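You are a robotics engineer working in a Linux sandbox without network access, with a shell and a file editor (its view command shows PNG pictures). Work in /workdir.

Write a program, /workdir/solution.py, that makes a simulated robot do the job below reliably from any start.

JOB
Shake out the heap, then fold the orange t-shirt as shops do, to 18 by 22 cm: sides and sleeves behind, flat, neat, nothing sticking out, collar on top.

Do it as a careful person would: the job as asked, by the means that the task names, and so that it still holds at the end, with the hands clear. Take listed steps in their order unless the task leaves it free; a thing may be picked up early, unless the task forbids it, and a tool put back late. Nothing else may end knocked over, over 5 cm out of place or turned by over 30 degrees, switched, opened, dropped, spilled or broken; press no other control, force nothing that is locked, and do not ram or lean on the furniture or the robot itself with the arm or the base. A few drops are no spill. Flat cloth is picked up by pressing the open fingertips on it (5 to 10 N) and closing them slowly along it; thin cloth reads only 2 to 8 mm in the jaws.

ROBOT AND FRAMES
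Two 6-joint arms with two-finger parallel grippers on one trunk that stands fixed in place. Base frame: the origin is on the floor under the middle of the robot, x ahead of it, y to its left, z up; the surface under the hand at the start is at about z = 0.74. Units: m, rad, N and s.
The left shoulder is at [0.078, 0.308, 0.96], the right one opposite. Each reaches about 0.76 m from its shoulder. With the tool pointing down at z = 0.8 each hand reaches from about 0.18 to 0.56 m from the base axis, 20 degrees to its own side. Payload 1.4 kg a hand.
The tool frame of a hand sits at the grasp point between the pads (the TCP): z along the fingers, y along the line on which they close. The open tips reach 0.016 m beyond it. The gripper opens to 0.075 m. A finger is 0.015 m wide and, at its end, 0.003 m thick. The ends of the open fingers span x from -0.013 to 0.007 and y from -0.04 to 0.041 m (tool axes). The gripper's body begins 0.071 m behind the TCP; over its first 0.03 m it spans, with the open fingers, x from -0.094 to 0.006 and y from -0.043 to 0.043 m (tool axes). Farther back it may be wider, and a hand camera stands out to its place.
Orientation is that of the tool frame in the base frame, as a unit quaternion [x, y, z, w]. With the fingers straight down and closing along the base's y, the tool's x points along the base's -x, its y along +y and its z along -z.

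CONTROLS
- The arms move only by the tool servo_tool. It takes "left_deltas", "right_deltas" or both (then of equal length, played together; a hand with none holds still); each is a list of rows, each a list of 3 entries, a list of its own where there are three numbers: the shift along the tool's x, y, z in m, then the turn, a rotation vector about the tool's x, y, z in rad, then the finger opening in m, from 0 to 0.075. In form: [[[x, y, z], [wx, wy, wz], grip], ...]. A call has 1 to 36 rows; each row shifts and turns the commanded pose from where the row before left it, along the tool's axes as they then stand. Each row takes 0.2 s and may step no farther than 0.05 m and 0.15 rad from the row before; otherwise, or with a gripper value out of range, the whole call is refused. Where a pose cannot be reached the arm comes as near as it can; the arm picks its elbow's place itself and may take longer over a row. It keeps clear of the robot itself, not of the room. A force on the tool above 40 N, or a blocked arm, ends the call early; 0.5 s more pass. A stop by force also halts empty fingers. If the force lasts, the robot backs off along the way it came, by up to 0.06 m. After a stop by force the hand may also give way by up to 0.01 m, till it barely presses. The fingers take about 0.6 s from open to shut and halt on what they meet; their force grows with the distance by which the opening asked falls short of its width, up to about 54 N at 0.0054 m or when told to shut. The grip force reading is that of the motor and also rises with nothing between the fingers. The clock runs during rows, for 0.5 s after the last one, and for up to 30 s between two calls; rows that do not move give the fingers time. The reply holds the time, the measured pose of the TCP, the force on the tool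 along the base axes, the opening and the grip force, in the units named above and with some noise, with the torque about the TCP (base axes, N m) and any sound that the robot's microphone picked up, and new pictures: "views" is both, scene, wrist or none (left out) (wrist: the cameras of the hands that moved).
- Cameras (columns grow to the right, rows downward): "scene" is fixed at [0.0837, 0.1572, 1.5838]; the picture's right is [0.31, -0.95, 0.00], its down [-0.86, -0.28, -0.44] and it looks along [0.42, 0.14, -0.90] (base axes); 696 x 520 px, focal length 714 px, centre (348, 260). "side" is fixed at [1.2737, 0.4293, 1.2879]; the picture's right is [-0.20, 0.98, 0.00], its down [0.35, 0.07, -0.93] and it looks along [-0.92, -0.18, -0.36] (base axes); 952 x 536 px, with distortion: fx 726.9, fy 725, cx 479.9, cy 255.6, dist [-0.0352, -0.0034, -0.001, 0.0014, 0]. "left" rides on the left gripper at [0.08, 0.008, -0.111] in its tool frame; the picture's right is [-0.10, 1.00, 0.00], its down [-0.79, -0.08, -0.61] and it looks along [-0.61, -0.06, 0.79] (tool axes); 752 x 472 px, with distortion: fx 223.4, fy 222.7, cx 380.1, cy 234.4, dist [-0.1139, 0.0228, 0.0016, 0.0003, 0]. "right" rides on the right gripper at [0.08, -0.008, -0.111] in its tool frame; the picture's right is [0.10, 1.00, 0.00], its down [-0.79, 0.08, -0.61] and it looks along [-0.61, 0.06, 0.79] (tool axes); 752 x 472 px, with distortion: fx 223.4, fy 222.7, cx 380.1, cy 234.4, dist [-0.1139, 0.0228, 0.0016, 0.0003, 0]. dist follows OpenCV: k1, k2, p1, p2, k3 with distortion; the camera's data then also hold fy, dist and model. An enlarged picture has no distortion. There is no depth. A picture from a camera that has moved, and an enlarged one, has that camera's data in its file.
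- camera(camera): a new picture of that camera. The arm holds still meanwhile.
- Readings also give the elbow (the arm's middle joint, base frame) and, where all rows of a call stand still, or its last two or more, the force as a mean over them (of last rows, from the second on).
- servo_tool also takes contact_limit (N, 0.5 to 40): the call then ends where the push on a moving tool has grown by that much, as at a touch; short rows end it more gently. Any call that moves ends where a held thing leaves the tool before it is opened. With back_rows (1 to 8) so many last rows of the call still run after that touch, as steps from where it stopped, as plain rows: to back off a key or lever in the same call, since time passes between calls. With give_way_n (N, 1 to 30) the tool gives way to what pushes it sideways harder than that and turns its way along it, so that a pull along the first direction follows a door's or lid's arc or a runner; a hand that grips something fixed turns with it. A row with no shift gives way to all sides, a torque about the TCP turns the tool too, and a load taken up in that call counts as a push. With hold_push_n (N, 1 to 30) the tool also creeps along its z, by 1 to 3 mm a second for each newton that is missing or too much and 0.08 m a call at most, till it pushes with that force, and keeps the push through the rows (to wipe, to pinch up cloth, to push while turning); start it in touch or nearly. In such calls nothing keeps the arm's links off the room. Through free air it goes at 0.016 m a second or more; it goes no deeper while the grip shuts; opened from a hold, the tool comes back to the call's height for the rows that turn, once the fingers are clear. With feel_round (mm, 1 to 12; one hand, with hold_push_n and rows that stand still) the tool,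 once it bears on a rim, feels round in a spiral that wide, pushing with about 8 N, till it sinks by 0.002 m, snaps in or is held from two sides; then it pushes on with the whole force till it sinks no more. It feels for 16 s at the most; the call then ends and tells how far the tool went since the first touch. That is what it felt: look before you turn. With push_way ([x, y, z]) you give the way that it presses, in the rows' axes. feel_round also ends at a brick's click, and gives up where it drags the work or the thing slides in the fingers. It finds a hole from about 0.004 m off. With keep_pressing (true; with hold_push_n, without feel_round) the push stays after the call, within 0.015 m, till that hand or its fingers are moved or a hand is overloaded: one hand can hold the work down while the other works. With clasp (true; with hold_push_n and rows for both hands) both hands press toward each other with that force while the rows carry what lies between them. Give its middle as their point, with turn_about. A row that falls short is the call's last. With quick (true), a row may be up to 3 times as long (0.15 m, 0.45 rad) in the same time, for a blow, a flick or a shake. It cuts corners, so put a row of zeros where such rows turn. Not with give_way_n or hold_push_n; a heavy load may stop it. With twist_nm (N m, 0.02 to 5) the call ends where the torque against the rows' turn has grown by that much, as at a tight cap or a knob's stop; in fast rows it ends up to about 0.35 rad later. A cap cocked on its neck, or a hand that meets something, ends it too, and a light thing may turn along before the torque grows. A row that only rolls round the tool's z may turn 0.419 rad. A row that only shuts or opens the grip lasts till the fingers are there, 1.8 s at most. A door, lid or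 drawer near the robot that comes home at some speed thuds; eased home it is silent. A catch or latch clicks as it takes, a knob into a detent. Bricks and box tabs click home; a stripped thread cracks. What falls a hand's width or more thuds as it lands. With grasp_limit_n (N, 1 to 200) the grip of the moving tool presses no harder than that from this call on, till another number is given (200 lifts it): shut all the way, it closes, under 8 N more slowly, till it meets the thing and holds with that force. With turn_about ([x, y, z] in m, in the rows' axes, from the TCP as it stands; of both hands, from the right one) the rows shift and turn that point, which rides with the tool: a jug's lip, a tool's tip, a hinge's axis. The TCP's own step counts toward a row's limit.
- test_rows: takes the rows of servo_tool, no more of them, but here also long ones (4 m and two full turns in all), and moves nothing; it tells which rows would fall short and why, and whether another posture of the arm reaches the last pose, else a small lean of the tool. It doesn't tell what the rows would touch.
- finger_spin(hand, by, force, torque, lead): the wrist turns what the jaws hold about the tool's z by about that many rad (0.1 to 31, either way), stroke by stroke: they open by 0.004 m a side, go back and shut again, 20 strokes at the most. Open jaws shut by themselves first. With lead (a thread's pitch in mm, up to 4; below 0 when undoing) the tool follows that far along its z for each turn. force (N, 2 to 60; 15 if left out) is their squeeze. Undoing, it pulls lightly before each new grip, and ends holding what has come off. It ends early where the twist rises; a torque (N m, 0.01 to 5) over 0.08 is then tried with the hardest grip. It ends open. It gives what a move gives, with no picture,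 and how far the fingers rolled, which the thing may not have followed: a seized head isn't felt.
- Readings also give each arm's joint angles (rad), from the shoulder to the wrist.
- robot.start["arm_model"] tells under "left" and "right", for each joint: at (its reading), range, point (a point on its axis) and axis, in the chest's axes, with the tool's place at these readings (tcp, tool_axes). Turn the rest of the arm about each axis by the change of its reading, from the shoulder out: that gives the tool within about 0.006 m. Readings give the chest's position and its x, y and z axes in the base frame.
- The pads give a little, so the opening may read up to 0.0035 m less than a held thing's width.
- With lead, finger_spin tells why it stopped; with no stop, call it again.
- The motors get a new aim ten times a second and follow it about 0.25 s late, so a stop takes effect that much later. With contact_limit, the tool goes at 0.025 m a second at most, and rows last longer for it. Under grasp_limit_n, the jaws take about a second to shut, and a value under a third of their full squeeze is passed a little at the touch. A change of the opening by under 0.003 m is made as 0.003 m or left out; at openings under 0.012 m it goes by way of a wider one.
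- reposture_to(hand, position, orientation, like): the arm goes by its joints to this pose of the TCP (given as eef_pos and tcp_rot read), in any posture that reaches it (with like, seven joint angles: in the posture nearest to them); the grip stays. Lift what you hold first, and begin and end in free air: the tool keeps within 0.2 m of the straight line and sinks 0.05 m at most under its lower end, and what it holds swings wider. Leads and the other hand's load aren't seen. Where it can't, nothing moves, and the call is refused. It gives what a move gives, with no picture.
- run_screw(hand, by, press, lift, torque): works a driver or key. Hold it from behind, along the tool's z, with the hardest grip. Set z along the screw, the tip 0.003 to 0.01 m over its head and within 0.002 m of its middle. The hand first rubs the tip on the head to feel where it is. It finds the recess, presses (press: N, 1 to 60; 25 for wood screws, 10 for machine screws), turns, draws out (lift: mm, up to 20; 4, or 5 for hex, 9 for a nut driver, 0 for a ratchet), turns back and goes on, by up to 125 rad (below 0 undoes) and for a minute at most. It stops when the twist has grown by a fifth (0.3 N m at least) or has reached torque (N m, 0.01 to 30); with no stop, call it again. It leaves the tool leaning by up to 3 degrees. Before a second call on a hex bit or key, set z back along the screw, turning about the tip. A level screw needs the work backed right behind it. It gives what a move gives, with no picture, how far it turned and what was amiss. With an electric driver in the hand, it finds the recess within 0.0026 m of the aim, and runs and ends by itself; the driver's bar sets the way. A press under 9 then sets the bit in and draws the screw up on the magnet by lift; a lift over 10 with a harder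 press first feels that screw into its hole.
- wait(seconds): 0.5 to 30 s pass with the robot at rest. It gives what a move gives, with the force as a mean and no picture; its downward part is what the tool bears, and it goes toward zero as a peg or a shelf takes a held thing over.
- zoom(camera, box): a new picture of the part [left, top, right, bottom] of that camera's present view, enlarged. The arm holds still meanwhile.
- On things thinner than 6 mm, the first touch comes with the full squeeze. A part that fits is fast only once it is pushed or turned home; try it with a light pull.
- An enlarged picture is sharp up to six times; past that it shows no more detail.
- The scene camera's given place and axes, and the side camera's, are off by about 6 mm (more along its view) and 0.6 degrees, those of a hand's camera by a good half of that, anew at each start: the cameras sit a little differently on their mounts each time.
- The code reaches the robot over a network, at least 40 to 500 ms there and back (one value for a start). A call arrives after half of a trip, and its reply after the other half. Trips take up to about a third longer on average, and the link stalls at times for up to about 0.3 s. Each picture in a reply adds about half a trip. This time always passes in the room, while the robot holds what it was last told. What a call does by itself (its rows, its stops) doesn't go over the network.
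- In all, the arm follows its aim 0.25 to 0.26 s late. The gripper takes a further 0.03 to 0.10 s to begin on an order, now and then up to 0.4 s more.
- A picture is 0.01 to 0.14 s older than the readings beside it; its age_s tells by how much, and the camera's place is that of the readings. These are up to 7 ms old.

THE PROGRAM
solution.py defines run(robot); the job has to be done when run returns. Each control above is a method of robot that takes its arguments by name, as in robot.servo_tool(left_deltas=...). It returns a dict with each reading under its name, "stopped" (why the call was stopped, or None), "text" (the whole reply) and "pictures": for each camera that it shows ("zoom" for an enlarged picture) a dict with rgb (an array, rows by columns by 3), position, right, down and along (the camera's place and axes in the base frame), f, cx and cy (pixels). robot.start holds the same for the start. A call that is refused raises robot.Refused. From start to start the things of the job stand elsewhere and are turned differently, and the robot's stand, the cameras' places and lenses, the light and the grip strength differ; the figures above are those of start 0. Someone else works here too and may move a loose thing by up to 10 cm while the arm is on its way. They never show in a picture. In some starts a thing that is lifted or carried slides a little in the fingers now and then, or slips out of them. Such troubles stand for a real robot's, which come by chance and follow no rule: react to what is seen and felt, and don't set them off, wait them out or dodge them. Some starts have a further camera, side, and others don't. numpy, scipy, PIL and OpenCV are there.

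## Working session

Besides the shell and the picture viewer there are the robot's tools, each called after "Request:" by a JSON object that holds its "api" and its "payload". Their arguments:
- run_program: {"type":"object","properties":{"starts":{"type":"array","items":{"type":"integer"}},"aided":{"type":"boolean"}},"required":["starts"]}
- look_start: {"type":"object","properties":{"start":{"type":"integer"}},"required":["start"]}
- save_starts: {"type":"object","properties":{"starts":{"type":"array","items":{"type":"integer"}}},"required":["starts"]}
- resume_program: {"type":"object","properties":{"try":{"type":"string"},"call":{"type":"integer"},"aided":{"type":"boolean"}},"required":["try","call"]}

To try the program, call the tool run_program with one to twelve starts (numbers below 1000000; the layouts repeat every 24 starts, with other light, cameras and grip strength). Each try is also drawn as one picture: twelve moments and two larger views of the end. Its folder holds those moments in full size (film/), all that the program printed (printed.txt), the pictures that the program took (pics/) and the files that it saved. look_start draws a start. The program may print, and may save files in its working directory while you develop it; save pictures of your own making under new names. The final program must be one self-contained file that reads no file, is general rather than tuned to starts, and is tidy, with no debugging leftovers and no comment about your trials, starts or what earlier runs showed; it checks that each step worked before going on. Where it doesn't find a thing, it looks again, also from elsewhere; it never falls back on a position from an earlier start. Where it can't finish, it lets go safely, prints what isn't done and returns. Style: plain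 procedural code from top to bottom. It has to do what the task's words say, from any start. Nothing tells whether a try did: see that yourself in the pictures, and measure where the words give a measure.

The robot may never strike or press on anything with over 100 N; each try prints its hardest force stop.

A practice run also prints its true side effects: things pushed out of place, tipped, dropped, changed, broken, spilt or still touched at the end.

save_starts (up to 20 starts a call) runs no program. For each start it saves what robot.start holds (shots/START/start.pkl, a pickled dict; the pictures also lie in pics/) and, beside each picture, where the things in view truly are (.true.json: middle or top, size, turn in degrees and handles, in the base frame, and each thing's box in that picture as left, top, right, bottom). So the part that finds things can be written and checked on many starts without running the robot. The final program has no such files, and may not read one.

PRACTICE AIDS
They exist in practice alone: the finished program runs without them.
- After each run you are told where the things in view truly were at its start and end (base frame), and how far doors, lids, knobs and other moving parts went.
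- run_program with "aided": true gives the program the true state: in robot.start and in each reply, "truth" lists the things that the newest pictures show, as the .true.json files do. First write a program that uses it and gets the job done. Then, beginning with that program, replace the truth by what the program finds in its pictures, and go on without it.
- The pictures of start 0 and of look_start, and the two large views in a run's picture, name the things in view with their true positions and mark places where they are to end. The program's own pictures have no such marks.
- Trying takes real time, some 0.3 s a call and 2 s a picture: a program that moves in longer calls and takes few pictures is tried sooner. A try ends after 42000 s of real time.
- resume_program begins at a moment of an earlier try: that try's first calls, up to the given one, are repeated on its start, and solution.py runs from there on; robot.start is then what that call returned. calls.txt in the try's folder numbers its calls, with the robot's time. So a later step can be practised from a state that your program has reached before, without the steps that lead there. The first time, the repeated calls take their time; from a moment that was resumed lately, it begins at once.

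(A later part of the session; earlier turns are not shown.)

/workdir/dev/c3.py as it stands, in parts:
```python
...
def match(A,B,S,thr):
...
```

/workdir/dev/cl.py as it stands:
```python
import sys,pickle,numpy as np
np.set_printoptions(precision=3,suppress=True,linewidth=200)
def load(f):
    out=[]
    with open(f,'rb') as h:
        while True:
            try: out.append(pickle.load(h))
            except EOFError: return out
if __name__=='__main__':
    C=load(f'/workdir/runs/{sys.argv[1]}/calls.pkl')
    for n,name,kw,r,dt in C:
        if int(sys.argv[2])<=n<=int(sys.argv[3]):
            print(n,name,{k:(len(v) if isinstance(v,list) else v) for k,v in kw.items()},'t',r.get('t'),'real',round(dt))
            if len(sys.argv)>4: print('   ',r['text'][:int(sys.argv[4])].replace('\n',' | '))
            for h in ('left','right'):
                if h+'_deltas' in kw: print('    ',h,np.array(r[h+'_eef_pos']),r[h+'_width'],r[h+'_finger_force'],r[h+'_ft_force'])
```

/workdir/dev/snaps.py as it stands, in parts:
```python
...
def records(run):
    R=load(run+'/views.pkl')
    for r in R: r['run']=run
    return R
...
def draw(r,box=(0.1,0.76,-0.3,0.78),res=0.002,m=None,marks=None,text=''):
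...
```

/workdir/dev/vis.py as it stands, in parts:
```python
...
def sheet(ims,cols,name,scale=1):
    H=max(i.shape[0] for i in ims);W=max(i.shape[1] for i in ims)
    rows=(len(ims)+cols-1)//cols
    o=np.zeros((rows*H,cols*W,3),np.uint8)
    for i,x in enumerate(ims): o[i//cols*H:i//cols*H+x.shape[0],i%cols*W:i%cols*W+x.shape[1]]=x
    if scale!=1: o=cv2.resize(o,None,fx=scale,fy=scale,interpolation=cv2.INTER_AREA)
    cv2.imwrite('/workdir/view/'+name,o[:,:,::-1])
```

View /workdir/view/a.png

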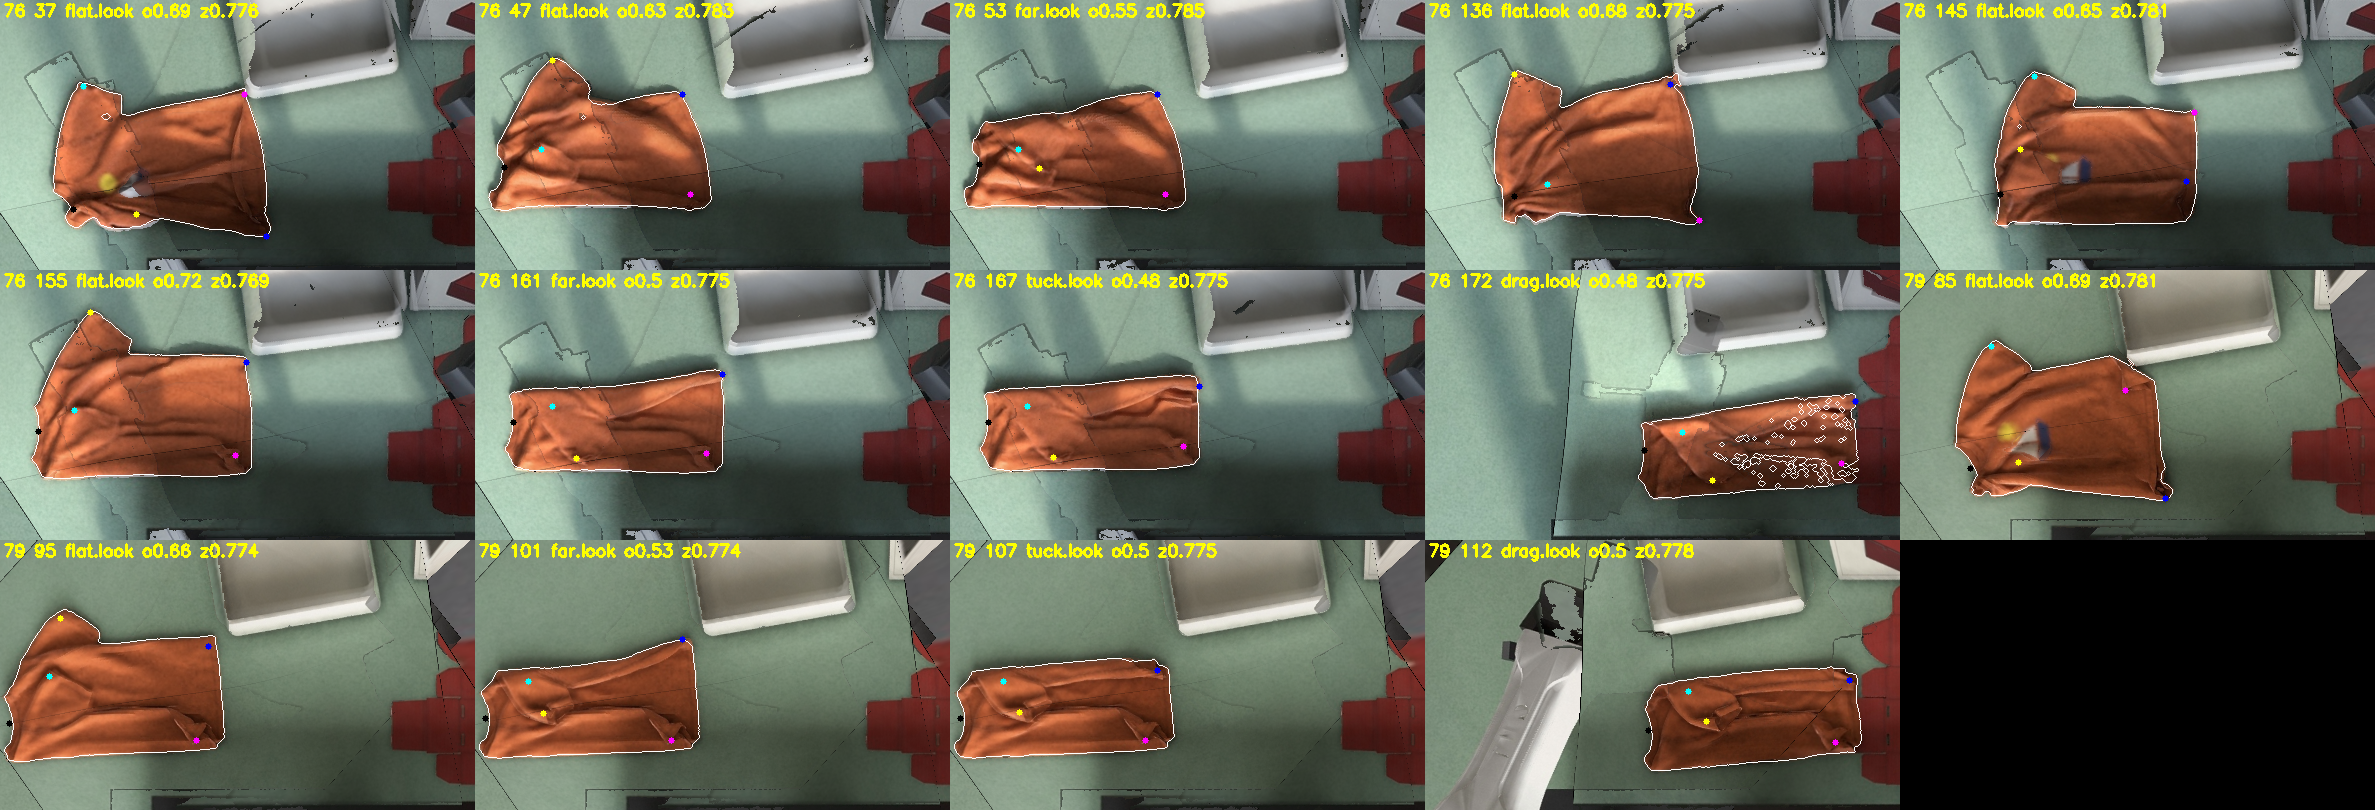

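View /workdir/view/b.png

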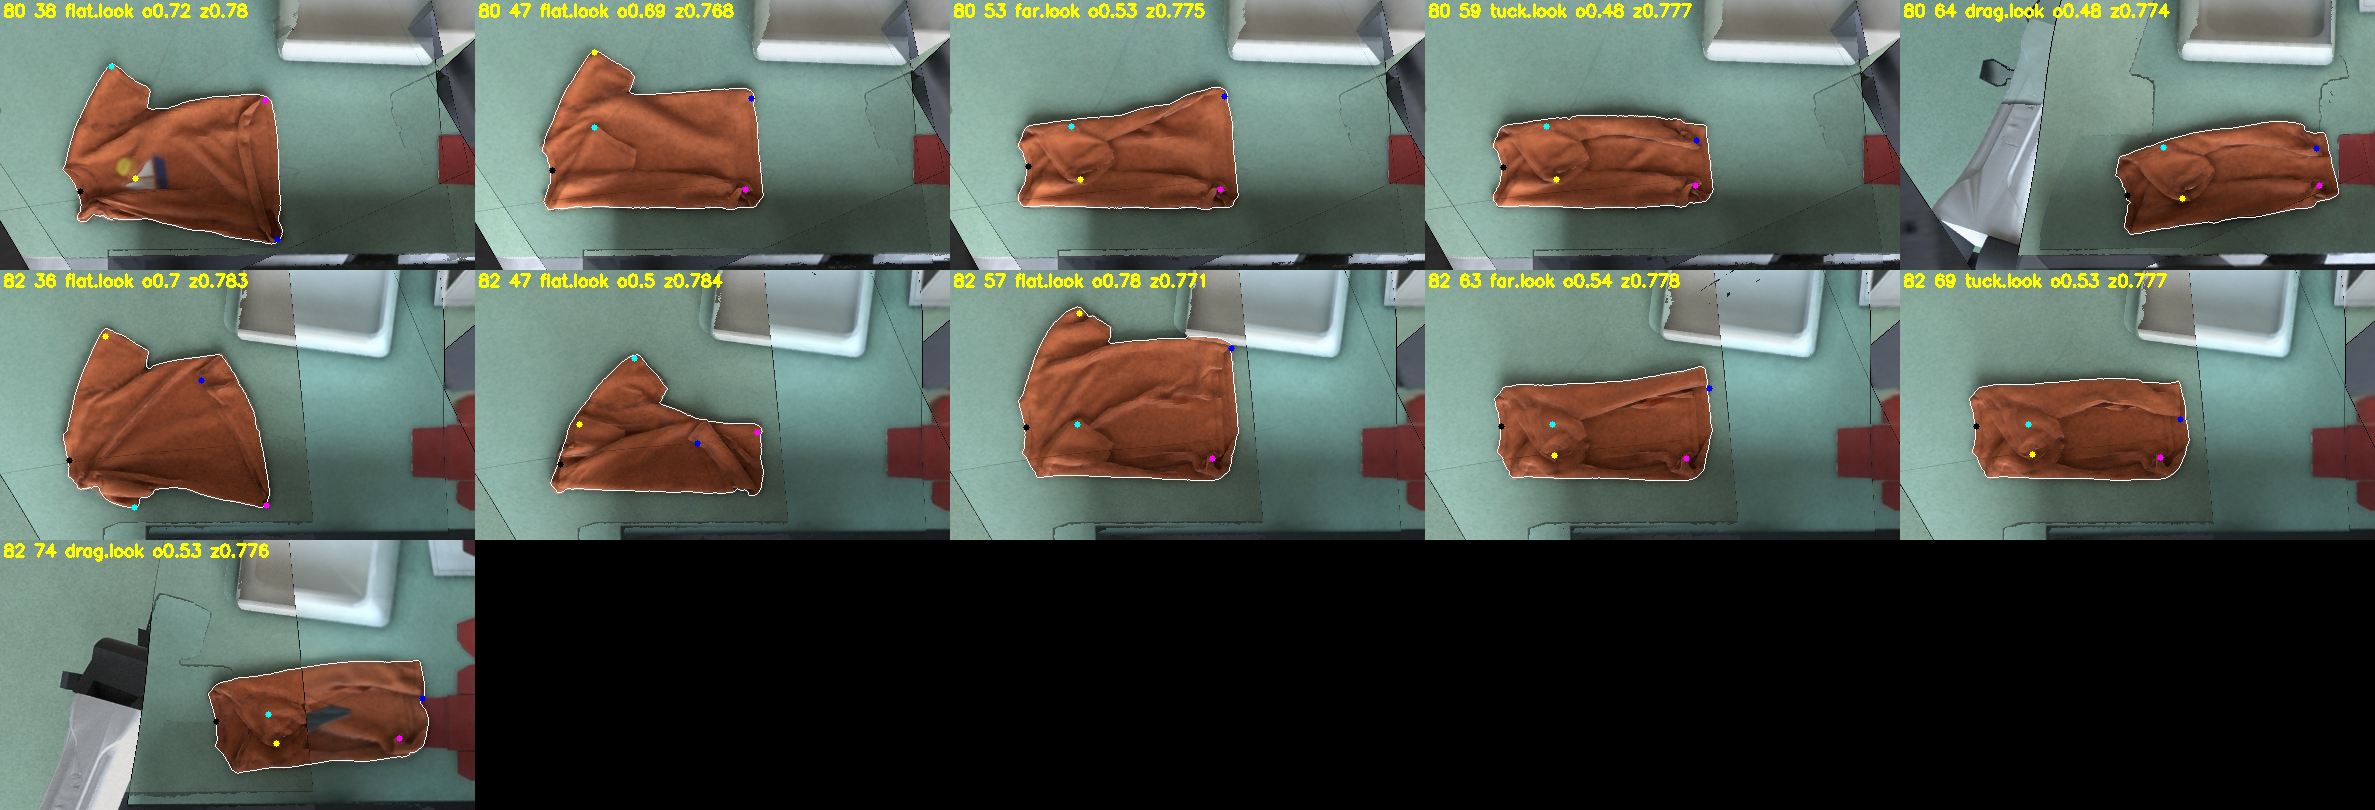

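```bash
cd /workdir/dev; cat > t11.py <<'E'
import sys,glob,re,numpy as np
from cl import load
np.set_printoptions(precision=3,suppress=True,linewidth=220)
for run in sorted(glob.glob('/workdir/runs/016_start*')):
    C={c[0]:c for c in load(run+'/calls.pkl')}
    L=open(run+'/log.txt').read().split('\n')
    for l in L:
        m=re.match(r'\[(\d+) t.*\] laid',l)
        if m:
            n=int(m[1]); print(run[-2:],l[:150])
            for k in (n-2,n-1,n):
                r=C[k][3]; t=r.get('truth')
                print('   ',k,'L',np.array(r['left_eef_pos']),'R',np.array(r['right_eef_pos']), np.array(t[0]['own_corners']).ravel() if t else None, t[0]['lies_open'] if t else '')
E
python t11.py | head -80
```

```text
76 [34 t76.9] laid 0.3976 [('left', array([0.243, 0.574, 0.77 ]), 0.0027), ('right', array([0.229, 0.181, 0.772]), 0.0024)]
    32 L [0.318 0.33  1.228] R [ 0.319 -0.072  1.228] [ 0.301 -0.079  1.222  0.389 -0.014  1.009  0.325  0.295  0.931  0.279  0.237  1.074] 0.2
    33 L [0.317 0.332 1.226] R [ 0.316 -0.071  1.229] [ 0.298 -0.078  1.224  0.394 -0.004  1.014  0.321  0.293  0.929  0.288  0.237  1.071] 0.2
    34 L [0.243 0.574 0.77 ] R [0.229 0.181 0.772] [0.218 0.169 0.773 0.473 0.211 0.758 0.495 0.528 0.745 0.236 0.434 0.741] 0.64
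76 [44 t99.3] laid 0.4197 [('left', array([0.254, 0.667, 0.767]), 0.002), ('right', array([0.255, 0.251, 0.77 ]), 0.002)]
    42 L [0.388 0.55  1.167] R [0.389 0.124 1.168] [0.356 0.185 0.928 0.394 0.169 1.118 0.436 0.463 1.056 0.384 0.439 0.84 ] 0.25
    43 L [0.388 0.55  1.167] R [0.389 0.123 1.172] [0.368 0.176 0.932 0.384 0.161 1.12  0.442 0.46  1.06  0.387 0.435 0.84 ] 0.23
    44 L [0.254 0.667 0.767] R [0.255 0.251 0.77 ] [0.469 0.285 0.747 0.272 0.27  0.741 0.364 0.569 0.758 0.541 0.545 0.747] 0.62
76 [133 t292.2] laid 0.3919 [('left', array([0.24 , 0.546, 0.768]), 0.0027), ('right', array([0.232, 0.167, 0.77 ]), 0.0024)]
    131 L [0.32  0.329 1.225] R [ 0.321 -0.067  1.231] [ 0.4    0.031  0.966  0.318 -0.07   1.21   0.296  0.234  1.102  0.357  0.29   0.902] 0.18
    132 L [0.32  0.327 1.225] R [ 0.32  -0.07   1.234] [ 0.406  0.022  0.97   0.317 -0.073  1.213  0.302  0.233  1.1    0.366  0.283  0.904] 0.18
    133 L [0.24  0.546 0.768] R [0.232 0.167 0.77 ] [0.495 0.207 0.775 0.228 0.15  0.754 0.293 0.455 0.743 0.512 0.519 0.751] 0.63
76 [142 t318.7] laid 0.37 [('left', array([0.236, 0.516, 0.766]), 0.0031), ('right', array([0.238, 0.153, 0.772]), 0.0024)]
    140 L [0.392 0.515 1.167] R [0.391 0.139 1.167] [0.449 0.142 1.159 0.368 0.114 0.925 0.369 0.418 0.834 0.461 0.492 1.07 ] 0.23
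    141 L [0.392 0.514 1.166] R [0.391 0.14  1.175] [0.446 0.141 1.157 0.373 0.108 0.935 0.367 0.414 0.835 0.461 0.492 1.068] 0.23
    142 L [0.236 0.516 0.766] R [0.238 0.153 0.772] [0.265 0.152 0.793 0.439 0.109 0.742 0.514 0.428 0.744 0.371 0.46  0.753] 0.63
76 [152 t346.3] laid 0.3939 [('left', array([0.254, 0.612, 0.767]), 0.0024), ('right', array([0.257, 0.224, 0.773]), 0.0027)]
    150 L [0.391 0.528 1.167] R [0.388 0.128 1.171] [0.381 0.127 0.927 0.412 0.145 1.152 0.444 0.475 1.07  0.373 0.429 0.811] 0.18
    151 L [0.39  0.529 1.165] R [0.389 0.129 1.173] [0.383 0.123 0.931 0.413 0.143 1.156 0.448 0.474 1.069 0.364 0.424 0.813] 0.19
    152 L [0.254 0.612 0.767] R [0.257 0.224 0.773] [0.476 0.207 0.742 0.289 0.228 0.747 0.381 0.553 0.748 0.577 0.519 0.747] 0.71
77 [31 t82.9] laid 0.3303 [('left', array([0.224, 0.484, 0.768]), 0.0029), ('right', array([0.229, 0.17 , 0.771]), 0.0027)]
    29 L [0.32  0.3   1.225] R [ 0.319 -0.036  1.229] [ 0.346 -0.026  0.98   0.313 -0.033  1.225  0.302  0.263  1.134  0.38   0.275  0.865] 0.17
    30 L [0.32  0.299 1.227] R [ 0.32  -0.041  1.234] [ 0.347 -0.034  0.981  0.313 -0.037  1.23   0.299  0.262  1.136  0.371  0.27   0.866] 0.16
    31 L [0.224 0.484 0.768] R [0.229 0.17  0.771] [0.475 0.17  0.754 0.223 0.167 0.762 0.256 0.436 0.741 0.554 0.505 0.745] 0.69
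78 [34 t84.4] laid 0.3993 [('left', array([0.238, 0.573, 0.766]), 0.0023), ('right', array([0.232, 0.184, 0.769]), 0.002)]
    32 L [0.318 0.331 1.227] R [ 0.317 -0.073  1.228] [ 0.333 -0.034  0.962  0.305 -0.066  1.219  0.279  0.239  1.099  0.34   0.294  0.891] 0.16
    33 L [0.319 0.333 1.229] R [ 0.32  -0.071  1.228] [ 0.335 -0.035  0.964  0.308 -0.066  1.221  0.286  0.241  1.098  0.337  0.294  0.893] 0.15
    34 L [0.238 0.573 0.766] R [0.232 0.184 0.769] [0.485 0.207 0.751 0.223 0.179 0.753 0.222 0.423 0.743 0.538 0.545 0.745] 0.74
78 [101 t242.3] laid 0.3319 [('left', array([0.248, 0.508, 0.772]), 0.005), ('right', array([0.234, 0.193, 0.772]), 0.0023)]
    99 L [0.321 0.296 1.23 ] R [ 0.318 -0.04   1.227] [ 0.304 -0.046  1.202  0.293  0.24   1.167  0.36   0.366  1.013  0.293  0.261  1.055] 0.19
    100 L [0.317 0.3   1.228] R [ 0.319 -0.042  1.23 ] [ 0.305 -0.047  1.205  0.294  0.24   1.165  0.347  0.369  1.009  0.301  0.24   1.052] 0.19
    101 L [0.248 0.508 0.772] R [0.234 0.193 0.772] [0.223 0.174 0.746 0.233 0.433 0.782 0.379 0.572 0.741 0.278 0.459 0.74 ] 0.24
79 [82 t169.3] laid 0.4199 [('left', array([0.231, 0.542, 0.767]), 0.0021), ('right', array([0.232, 0.152, 0.77 ]), 0.0029)]
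    80 L [0.317 0.341 1.226] R [ 0.318 -0.083  1.23 ] [ 0.312 -0.081  1.213  0.296 -0.013  1.031  0.336  0.279  0.914  0.28   0.239  1.117] 0.16
    81 L [0.321 0.342 1.225] R [ 0.323 -0.083  1.229] [ 0.318 -0.081  1.212  0.372 -0.027  1.027  0.323  0.278  0.911  0.288  0.241  1.114] 0.16
    82 L [0.231 0.542 0.767] R [0.232 0.152 0.77 ] [0.23  0.139 0.747 0.421 0.249 0.758 0.511 0.512 0.748 0.276 0.459 0.741] 0.67
79 [92 t191.4] laid 0.4019 [('left', array([0.229, 0.66 , 0.764]), 0.0018), ('right', array([0.259, 0.272, 0.771]), 0.0026)]
    90 L [0.389 0.532 1.166] R [0.389 0.124 1.168] [0.365 0.145 0.926 0.372 0.175 1.171 0.445 0.465 1.048 0.362 0.447 0.866] 0.2
    91 L [0.39  0.53  1.164] R [0.389 0.125 1.172] [0.371 0.139 0.932 0.373 0.175 1.176 0.43  0.461 1.044 0.359 0.444 0.862] 0.2
    92 L [0.229 0.66  0.764] R [0.259 0.272 0.771] [0.454 0.28  0.743 0.252 0.308 0.761 0.387 0.601 0.753 0.504 0.58  0.741] 0.66
80 [35 t75.3] laid 0.395 [('left', array([0.243, 0.539, 0.767]), 0.0031), ('right', array([0.229, 0.156, 0.771]), 0.0029)]
    33 L [0.318 0.33  1.226] R [ 0.318 -0.069  1.23 ] [ 0.293 -0.059  1.222  0.391  0.027  1.011  0.333  0.262  0.888  0.291  0.234  1.085] 0.15
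    34 L [0.317 0.33  1.226] R [ 0.317 -0.07   1.231] [ 0.293 -0.061  1.224  0.409  0.01   1.018  0.34   0.26   0.891  0.299  0.233  1.084] 0.15
    35 L [0.243 0.539 0.767] R [0.229 0.156 0.771] [0.214 0.16  0.768 0.462 0.171 0.766 0.527 0.477 0.746 0.306 0.436 0.741] 0.65
80 [44 t96.8] laid 0.4087 [('left', array([0.253, 0.554, 0.764]), 0.0018), ('right', array([0.258, 0.153, 0.773]), 0.0023)]
    42 L [0.389 0.554 1.168] R [0.388 0.139 1.168] [0.361 0.157 0.921 0.408 0.168 1.191 0.44  0.47  1.022 0.39  0.452 0.839] 0.2
    43 L [0.392 0.554 1.167] R [0.388 0.138 1.169] [0.372 0.156 0.923 0.404 0.165 1.193 0.427 0.467 1.023 0.391 0.45  0.838] 0.18
    44 L [0.253 0.554 0.764] R [0.258 0.153 0.773] [0.464 0.148 0.742 0.277 0.165 0.773 0.406 0.462 0.751 0.555 0.462 0.746] 0.69
81 [39 t86.2] laid 0.425 [('left', array([0.24 , 0.561, 0.764]), 0.002), ('right', array([0.229, 0.158, 0.77 ]), 0.0027)]
    37 L [0.317 0.345 1.226] R [ 0.317 -0.085  1.229] [ 0.311 -0.083  1.223  0.291  0.229  1.199  0.376  0.277  0.927  0.286  0.218  1.103] 0.18
    38 L [0.318 0.343 1.226] R [ 0.321 -0.085  1.229] [ 0.315 -0.083  1.225  0.296  0.227  1.216  0.362  0.281  0.923  0.298  0.215  1.1  ] 0.18
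    39 L [0.24  0.561 0.764] R [0.229 0.158 0.77 ] [0.217 0.154 0.753 0.459 0.208 0.753 0.53  0.502 0.746 0.254 0.427 0.741] 0.61
82 [33 t74.2] laid 0.3931 [('left', array([0.243, 0.553, 0.768]), 0.0022), ('right', array([0.235, 0.184, 0.774]), 0.0025)]
    31 L [0.317 0.329 1.229] R [ 0.319 -0.069  1.231] [ 0.357 -0.048  0.974  0.304 -0.061  1.213  0.274  0.245  1.125  0.339  0.265  0.886] 0.22
    32 L [0.32  0.329 1.228] R [ 0.319 -0.069  1.233] [ 0.359 -0.051  0.977  0.305 -0.061  1.216  0.289  0.243  1.121  0.334  0.262  0.885] 0.21
    33 L [0.243 0.553 0.768] R [0.235 0.184 0.774] [0.453 0.305 0.749 0.226 0.174 0.752 0.198 0.441 0.741 0.535 0.486 0.742] 0.66
82 [44 t101.8] laid 0.4067 [('left', array([0.234, 0.549, 0.767]), 0.0025), ('right', array([0.239, 0.156, 0.774]), 0.0022)]
    42 L [0.387 0.523 1.168] R [0.387 0.11  1.167] [0.426 0.238 1.109 0.35  0.116 1.    0.374 0.353 0.876 0.435 0.475 1.041] 0.25
    43 L [0.385 0.522 1.167] R [0.39  0.109 1.172] [0.447 0.231 1.119 0.352 0.111 1.006 0.37  0.347 0.879 0.413 0.476 1.042] 0.25
    44 L [0.234 0.549 0.767] R [0.239 0.156 0.774] [0.319 0.256 0.762 0.339 0.136 0.741 0.487 0.381 0.743 0.358 0.494 0.75 ] 0.49
82 [54 t125.5] laid 0.3731 [('left', array([0.254, 0.527, 0.767]), 0.0022), ('right', array([0.258, 0.165, 0.771]), 0.0025)]
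    52 L [0.391 0.506 1.17 ] R [0.385 0.127 1.168] [0.413 0.134 0.885 0.397 0.136 1.176 0.436 0.45  1.093 0.38  0.434 0.796] 0.16
    53 L [0.389 0.507 1.168] R [0.391 0.127 1.168] [0.415 0.133 0.885 0.403 0.136 1.177 0.457 0.443 1.097 0.369 0.432 0.794] 0.17
    54 L [0.254 0.527 0.767] R [0.258 0.165 0.771] [0.505 0.139 0.742 0.285 0.186 0.76  0.354 0.448 0.745 0.575 0.442 0.746] 0.75
83 [30 t87.3] laid 0.3261 [('left', array([0.232, 0.499, 0.767]), 0.0021), ('right', array([0.228, 0.188, 0.767]), 0.0024)]
    28 L [0.321 0.296 1.225] R [ 0.318 -0.036  1.229] [ 0.365 -0.019  0.964  0.311 -0.039  1.215  0.313  0.217  1.175  0.379  0.27   0.871] 0.21
    29 L [0.32  0.297 1.223] R [ 0.32  -0.036  1.235] [ 0.362 -0.017  0.971  0.313 -0.04   1.222  0.316  0.217  1.173  0.374  0.267  0.87 ] 0.22
    30 L [0.232 0.499 0.767] R [0.228 0.188 0.767] [0.467 0.186 0.753 0.222 0.179 0.757 0.244 0.427 0.746 0.559 0.474 0.743] 0.68
84 [34 t71.8] laid 0.3975 [('left', array([0.238, 0.545, 0.763]), 0.0022), ('right', array([0.228, 0.169, 0.772]), 0.0029)]
    32 L [0.32  0.33  1.227] R [ 0.317 -0.072  1.23 ] [ 0.351  0.141  1.04   0.311 -0.065  1.211  0.304  0.236  1.099  0.361  0.281  0.909] 0.16
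    33 L [0.318 0.329 1.225] R [ 0.319 -0.072  1.232] [ 0.354  0.131  1.036  0.312 -0.065  1.214  0.307  0.235  1.097  0.362  0.282  0.908] 0.16
    34 L [0.238 0.545 0.763] R [0.228 0.169 0.772] [0.455 0.345 0.749 0.221 0.162 0.751 0.302 0.443 0.741 0.54  0.51  0.743] 0.63
84 [44 t100.2] laid 0.4361 [('left', array([0.234, 0.579, 0.762]), 0.0025), ('right', array([0.234, 0.157, 0.773]), 0.0029)]
    42 L [0.392 0.565 1.162] R [0.387 0.123 1.169] [0.441 0.359 1.046 0.405 0.11  1.15  0.381 0.356 0.932 0.447 0.566 1.03 ] 0.25
    43 L [0.389 0.567 1.167] R [0.392 0.126 1.168] [0.445 0.35  1.03  0.412 0.113 1.151 0.378 0.358 0.933 0.446 0.568 1.036] 0.25
    44 L [0.234 0.579 0.762] R [0.234 0.157 0.773] [0.384 0.35  0.753 0.246 0.136 0.771 0.419 0.369 0.75  0.405 0.573 0.741] 0.49
84 [54 t122.0] laid 0.4137 [('left', array([0.256, 0.555, 0.763]), 0.0022), ('right', array([0.255, 0.156, 0.771]), 0.0025)]
    52 L [0.39  0.547 1.166] R [0.385 0.127 1.167] [0.474 0.195 1.078 0.354 0.11  1.033 0.373 0.359 0.876 0.452 0.527 1.078] 0.22
    53 L [0.389 0.546 1.166] R [0.383 0.124 1.17 ] [0.482 0.189 1.094 0.352 0.105 1.039 0.381 0.355 0.878 0.449 0.529 1.078] 0.23
    54 L [0.256 0.555 0.763] R [0.255 0.156 0.771] [0.397 0.202 0.771 0.355 0.104 0.742 0.518 0.388 0.743 0.384 0.54  0.746] 0.54
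```

```bash
cd /workdir/runs; for r in 016_start*; do echo "== $r"; grep -E "SETBACK|STOPPED|\] (pair|hem|spread|  ->) |\]   -> |\] fit" $r/log.txt | cut -c1-88 | sed 's/ open.*//' | tr '\n' ';' | cut -c1-1500; echo; done
```

```text
== 016_start76
[18 t40.4] pair [(2, 0.015), (3, 0.016)] 0.4585;[25 t56.2] hem [(1, 0.016), (0, 0.021)] 0.2814;[33 t70.8] spread 0.4021;[37 t81.8] fit 0.0037 [0.332 0.167] 103 face_up True true 1.0;[47 t104.9] fit 0.0096 [0.293 0.23 ] 87 face_up False true -1.0;[64 t144.7] STOPPED stopped in row 7 (left hand): the force on the tool passed its limit;[66 t149.8] SETBACK the fingers catch no cloth;[88 t203.9] pair [(4, 0.055), (0, 0.02)] 0.4689;[88 t203.9]   -> right;[97 t220.4] pair [(4, 0.047), (1, 0.006)] 0.4008;[97 t220.4]   -> left;[107 t238.1] pair [(3, 0.015), (1, 0.006)] 0.4913;[107 t238.1]   -> right;[116 t254.7] pair [(3, 0.015), (2, 0.008)] 0.4636;[124 t271.3] hem [(0, 0.022), (1, 0.022)] 0.3009;[132 t286.3] spread 0.3963;[136 t301.9] fit 0.0063 [0.365 0.142] 104 face_up False true -1.0;[145 t328.4] fit 0.0071 [0.285 0.104] 89 face_up True true 1.0;[155 t355.8] fit 0.0037 [0.332 0.199] 89 face_up False true -1.0;[172 t397.3] SETBACK the hands can't reach the cloth;

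== 016_start77
[17 t43.3] pair [(3, 0.026), (2, 0.024)] 0.4844;[24 t61.5] hem [(0, 0.016), (1, 0.007)] 0.2787;[30 t76.7] spread 0.3362;[34 t88.8] fit 0.0079 [0.345 0.158] 92 face_up False true -1.0;[34 t88.8] SETBACK no cloth is where it was expected;[54 t141.0] pair [(3, 0.09), (1, 0.008)] 0.4857;[54 t141.0]   -> right;[63 t160.6] pair [(3, 0.095), (2, 0.019)] 0.3931;[63 t160.6]   -> left;[72 t182.0] pair [(0, 0.05), (2, 0.019)] 0.445;[72 t182.0]   -> right;[81 t201.1] pair [(0, 0.044), (4, 0.034)] 0.4017;[81 t201.1]   -> left;[87 t217.4] pair [(3, 0.023), (4, 0.033)] 0.2419;[87 t217.4]   -> right;[90 t226.3] SETBACK the shirt doesn't come to hang by its sleeves;

== 016_start78
[16 t42.9] pair [(3, 0.03), (2, 0.027)] 0.4812;[25 t61.8] hem [(3, 0.029), (1, 0.013)] 0.4942;[33 t77.9] spread 0.4038;[37 t94.4] fit 0.0044 [0.351 0.18 ] 97 face_up False true -1.0;[37 t94.4] SETBACK the hands can't reach the cloth;[57 t145.2] pair [(4, 0.033), (1, 0.017)] 0.4909;[57 t145.2]   -> right;[66 t164.2] pair [(4, 0.04), (0, 0.02)] 0.4626;[66 t164.2]   -> left;[76 t183.9] pair [(2, 0.017), (0, 0.019)] 0.5337;[76 t183.9]   -> right;[85 t202.9] pair [(2, 0.018), (3, 0.018)] 0.4922;[94 t221.7] hem [(2, 0.018), (0, 0.029)] 0.5044;[100 t235.8] spread 0.336;[104 t247.9] fit 0.0164 [0.101 0.268] 66 face_up True true -1.0;[104 t247.9] SETBACK the shirt doesn't come to lie flat;

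== 016_start79
[19 t40.9] pair [(2, 0.017), (3, 0.025)] 0.4878;[27 t57.5] hem [(1, 0.018), (0, 0.018)] 0.3091;[32 t69.7] spread 0.3092;[32 t69.7] SETBACK the shirt doesn't hang by a shoulder and the hem;[53 t114.0] pair [(1, 0.138), (3, 0.016)] 0.3899;[53 t114.0]   -> left;[62 t132.0] pair [(2, 0.013), (3, 0.015)] 0.4779;[72 t148.9] hem [(2, 0.013), (0, 0.017)] 0.4991;[81 t163.5] spread 0.4244;[85 t174.2] fit 0.0093 [0.35 0.16] 101 face_up True true 1.0;[95 t196.2] fit 0.0048 [0.313 0.249] 94 face_up False true -1.0;[112 t241.0] SETBACK the hands can't reach the cloth;

== 016_start80
[19 t40.2] pair [(2, 0.026), (3, 0.018)] 0.5031;[26 t55.3] hem [(1, 0.014), (0, 0.028)] 0.279;[34 t69.5] spread 0.3994;[38 t80.2] fit 0.0044 [0.312 0.139] 94 face_up True true 1.0;[47 t101.3] fit 0.0035 [0.322 0.133] 91 face_up False true -1.0;[64 t141.1] SETBACK the hands can't reach the cloth;

== 016_start81
[19 t42.3] pair [(2, 0.021), (3, 0.039)] 0.5139;[29 t64.8] hem [(2, 0.021), (0, 0.016)] 0.5323;[38 t80.2] spread 0.4295;[42 t91.7] fit 0.0106 [0.327 0.158] 94 face_up True true 1.0;[42 t91.7] SETBACK the hands can't reach the cloth;[63 t140.2] pair [(4, 0.063), (0, 0.059)] 0.4722;[63 t140.2]   -> left;[72 t158.4] pair [(4, 0.07), (0, 0.061)] 0.4596;[72 t158.4]   -> right;[79 t180.7] pair [(4, 0.068), (3, 0.024)] 0.2806;[79 t180.7]   -> left;[89 t200.7] pair [(1, 0.048), (3, 0.023)] 0.4224;[89 t200.7]   -> right;[100 t221.6] pair [(1, 0.061), (4, 0.079)] 0.3805;[100 t221.6]   -> left;[104 t230.3] SETBACK the shirt doesn't come to hang by its sleeves;

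== 016_start82
[17 t38.0] pair [(3, 0.035), (2, 0.029)] 0.473;[24 t53.2] hem [(0, 0.02), (1, 0.027)] 0.2745;[32 t68.0] spread 0.3975;[36 t83.5] fit 0.0114 [0.347 0.133] 97 face_up False true -1.0;[47 t106.9] fit 0.0098 [0.177 0.122] 75 face_up True true 1.0;[57 t130.3] fit 0.004 [0.376 0.126] 94 face_up False true -1.0;[74 t175.7] SETBACK the hands can't reach the cloth;

== 016_start83
[16 t45.6] pair [(3, 0.03), (2, 0.024)] 0.4702;[23 t64.8] hem [(0, 0.015), (1, 0.025)] 0.279;[29 t80.8] spread 0.332;[33 t98.2] fit 0.0105 [0.312 0.149] 89 face_up False true -1.0;[33 t98.2] SETBACK no cloth is where it was expected;[52 t151.6] pair [(4, 0.043), (0, 0.114)] 0.4596;[52 t151.6]   -> right;[60 t171.4] pair [(4, 0.042), (0, 0.105)] 0.4667;[60 t171.4]   -> left;[69 t192.1] pair [(2, 0.016), (1, 0.12)] 0.3944;[69 t192.1]   -> right;[79 t216.1] pair [(2, 0.016), (3, 0.067)] 0.464;[79 t216.1]   -> left;[88 t236.5] pair [(1, 0.008), (3, 0.059)] 0.4554;[88 t236.5]   -> right;[91 t245.8] SETBACK the shirt doesn't come to hang by its sleeves;

== 016_start84
[16 t36.7] pair [(3, 0.023), (2, 0.04)] 0.4753;[25 t52.5] hem [(3, 0.023), (1, 0.018)] 0.4906;[33 t66.0] spread 0.4019;[37 t80.9] fit 0.0116 [0.342 0.166] 96 face_up False true -1.0;[47 t105.3] fit 0.0135 [0.342 0.164] 116 face_up True true -1.0;[57 t131.1] fit 0.0078 [0.208 0.142] 75 face_up False true -1.0;[57 t131.1] SETBACK no cloth is where it was expected;

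== 016_start85
[17 t38.2] pair [(3, 0.025), (2, 0.03)] 0.4834;[24 t53.4] hem [(0, 0.019), (1, 0.03)] 0.2805;[29 t65.5] spread 0.3026;[29 t65.5] SETBACK the shirt doesn't hang by a shoulder and the hem;[48 t108.4] pair [(3, 0.016), (1, 0.097)] 0.4428;[48 t108.4]   -> right;[57 t124.9] pair [(3, 0.017), (2, 0.016)] 0.4782;[67 t142.0] hem [(3, 0.017), (1, 0.016)] 0.5097;[67 t142.0] SETBACK no shoulder;

== 016_start86
[16 t41.5] pair [(3, 0.028), (2, 0.025)] 0.4733;[23 t58.9] hem [(0, 0.035), (1, 0.025)] 0.2726;[29 t73.1] spread 0.3326;[33 t84.7] fit 0.0133 [0.361 0.082] 99 face_up False true -1.0;[33 t84.7] SETBACK the shirt doesn't lie as it should;[53 t134.0] pair [(4, 0.055), (1, 0.073)] 0.4724;[53 t134.0]   -> left;[63 t154.3] pair [(2, 0.033), (1, 0.045)] 0.3697;[63 t154.3]   -> right;[73 t175.8] pair [(2, 0.031), (3, 0.085)] 0.4389;[80 t193.2] hem [(1, 0.012), (0, 0.02)] 0.2748;[87 t208.1] spread 0.3643;[91 t224.6] fit 0.0122 [0.328 0.117] 92 face_up True true 1.0;[101 t250.9] fit 0.0145 [0.103 0.056] 66 face_up False true 1.0;[101 t250.9] SETBACK the shirt doesn't come to lie flat;

== 016_start87
[10 t26.9] STOPPED stopped in row 9 (right hand): the held thing left the tool; the comm;[10 t29.1] SETBACK stopped in row 9 (right hand): the held thing left the tool; the comm;[30 t71.9] pair [(3, 0.051), (2, 0.02)] 0.4735;[39 t89.0] hem [(3, 0.025), (1, 0.012)] 0.4462;[46 t102.7] spread 0.3717;[50 t114.2] fit 0.0077 [0.374 0.149] 103 face_up False true -1.0;[50 t114.2] SETBACK the hands can't reach the cloth;[70 t162.1] pair [(3, 0.017), (1, 0.006)] 0.5017;[70 t162.1]   -> right;[79 t179.2] pair [(3, 0.017), (2, 0.021)] 0.4705;[88 t196.1] hem [(3, 0.018), (1, 0.015)] 0.5027;[96 t210.7] spread 0.3988;[100 t222.0] fit 0.0044 [0.37  0.185] 99 face_up False true -1.0;[100 t222.0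] SETBACK the hands can't reach the cloth;
```

```bash
cd /workdir/dev; python - <<'E'
import glob,re,snaps
from vis import sheet
ims=[]
for run in sorted(glob.glob('/workdir/runs/016_start*')):
    R=[r for r in snaps.records(run) if r['tag']=='pair.look' and r['n']>20]
    ims+=[snaps.draw(r,(0.16,0.56,-0.17,0.43),0.002/0.85) for r in R]
print(len(ims)); sheet(ims,8,'a.png',1)
E
```

```text
33
```

View /workdir/view/a.png

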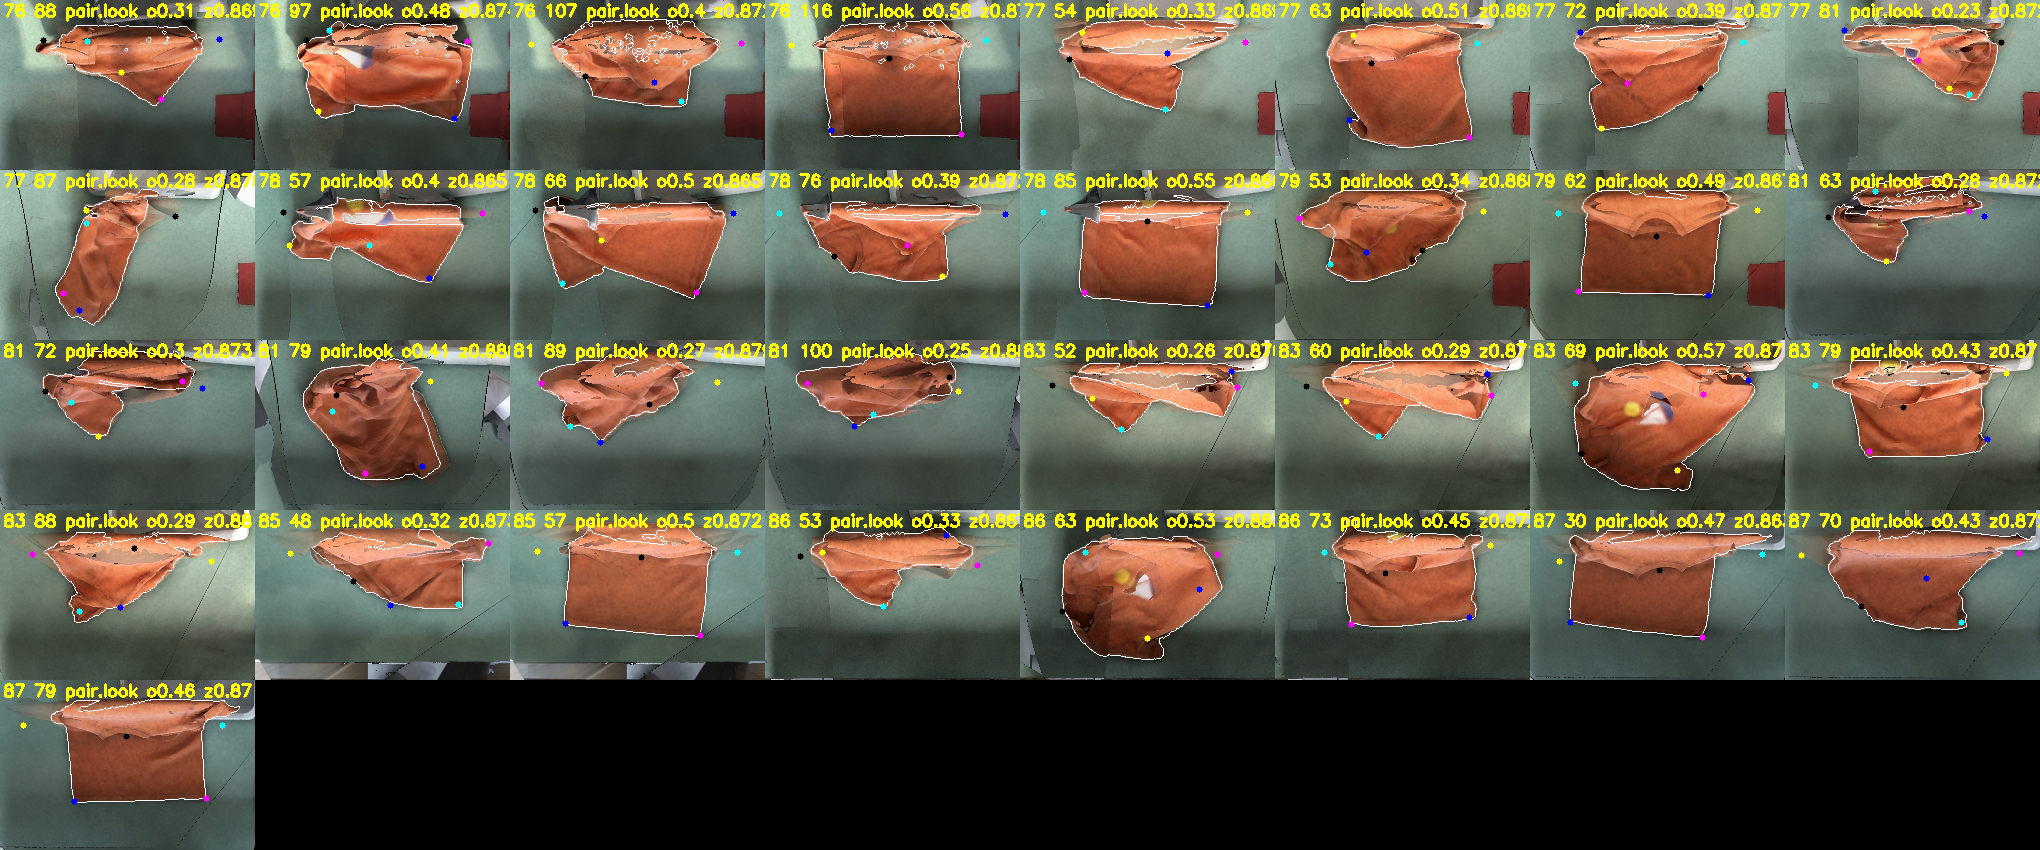

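```bash
cd /workdir/dev; python - <<'E'
import glob,re,snaps,numpy as np
from vis import sheet
ims=[]
for run in sorted(glob.glob('/workdir/runs/016_start*')):
    R=snaps.records(run)
    for k,r in enumerate(R):
        if r['tag']=='hem.look' and np.linalg.norm(r['hands']['left'][0]-r['hands']['right'][0])<0.35:
            ims+=[snaps.draw(r,(0.2,0.56,-0.1,0.38),0.002/1.35)]
            if R[k+1]['tag']=='hem.pinch': ims+=[snaps.draw(R[k+1],(0.2,0.56,-0.1,0.38),0.002/1.35)]
print(len(ims)); sheet(ims,6,'a.png',1)
E
```

```text
20
```

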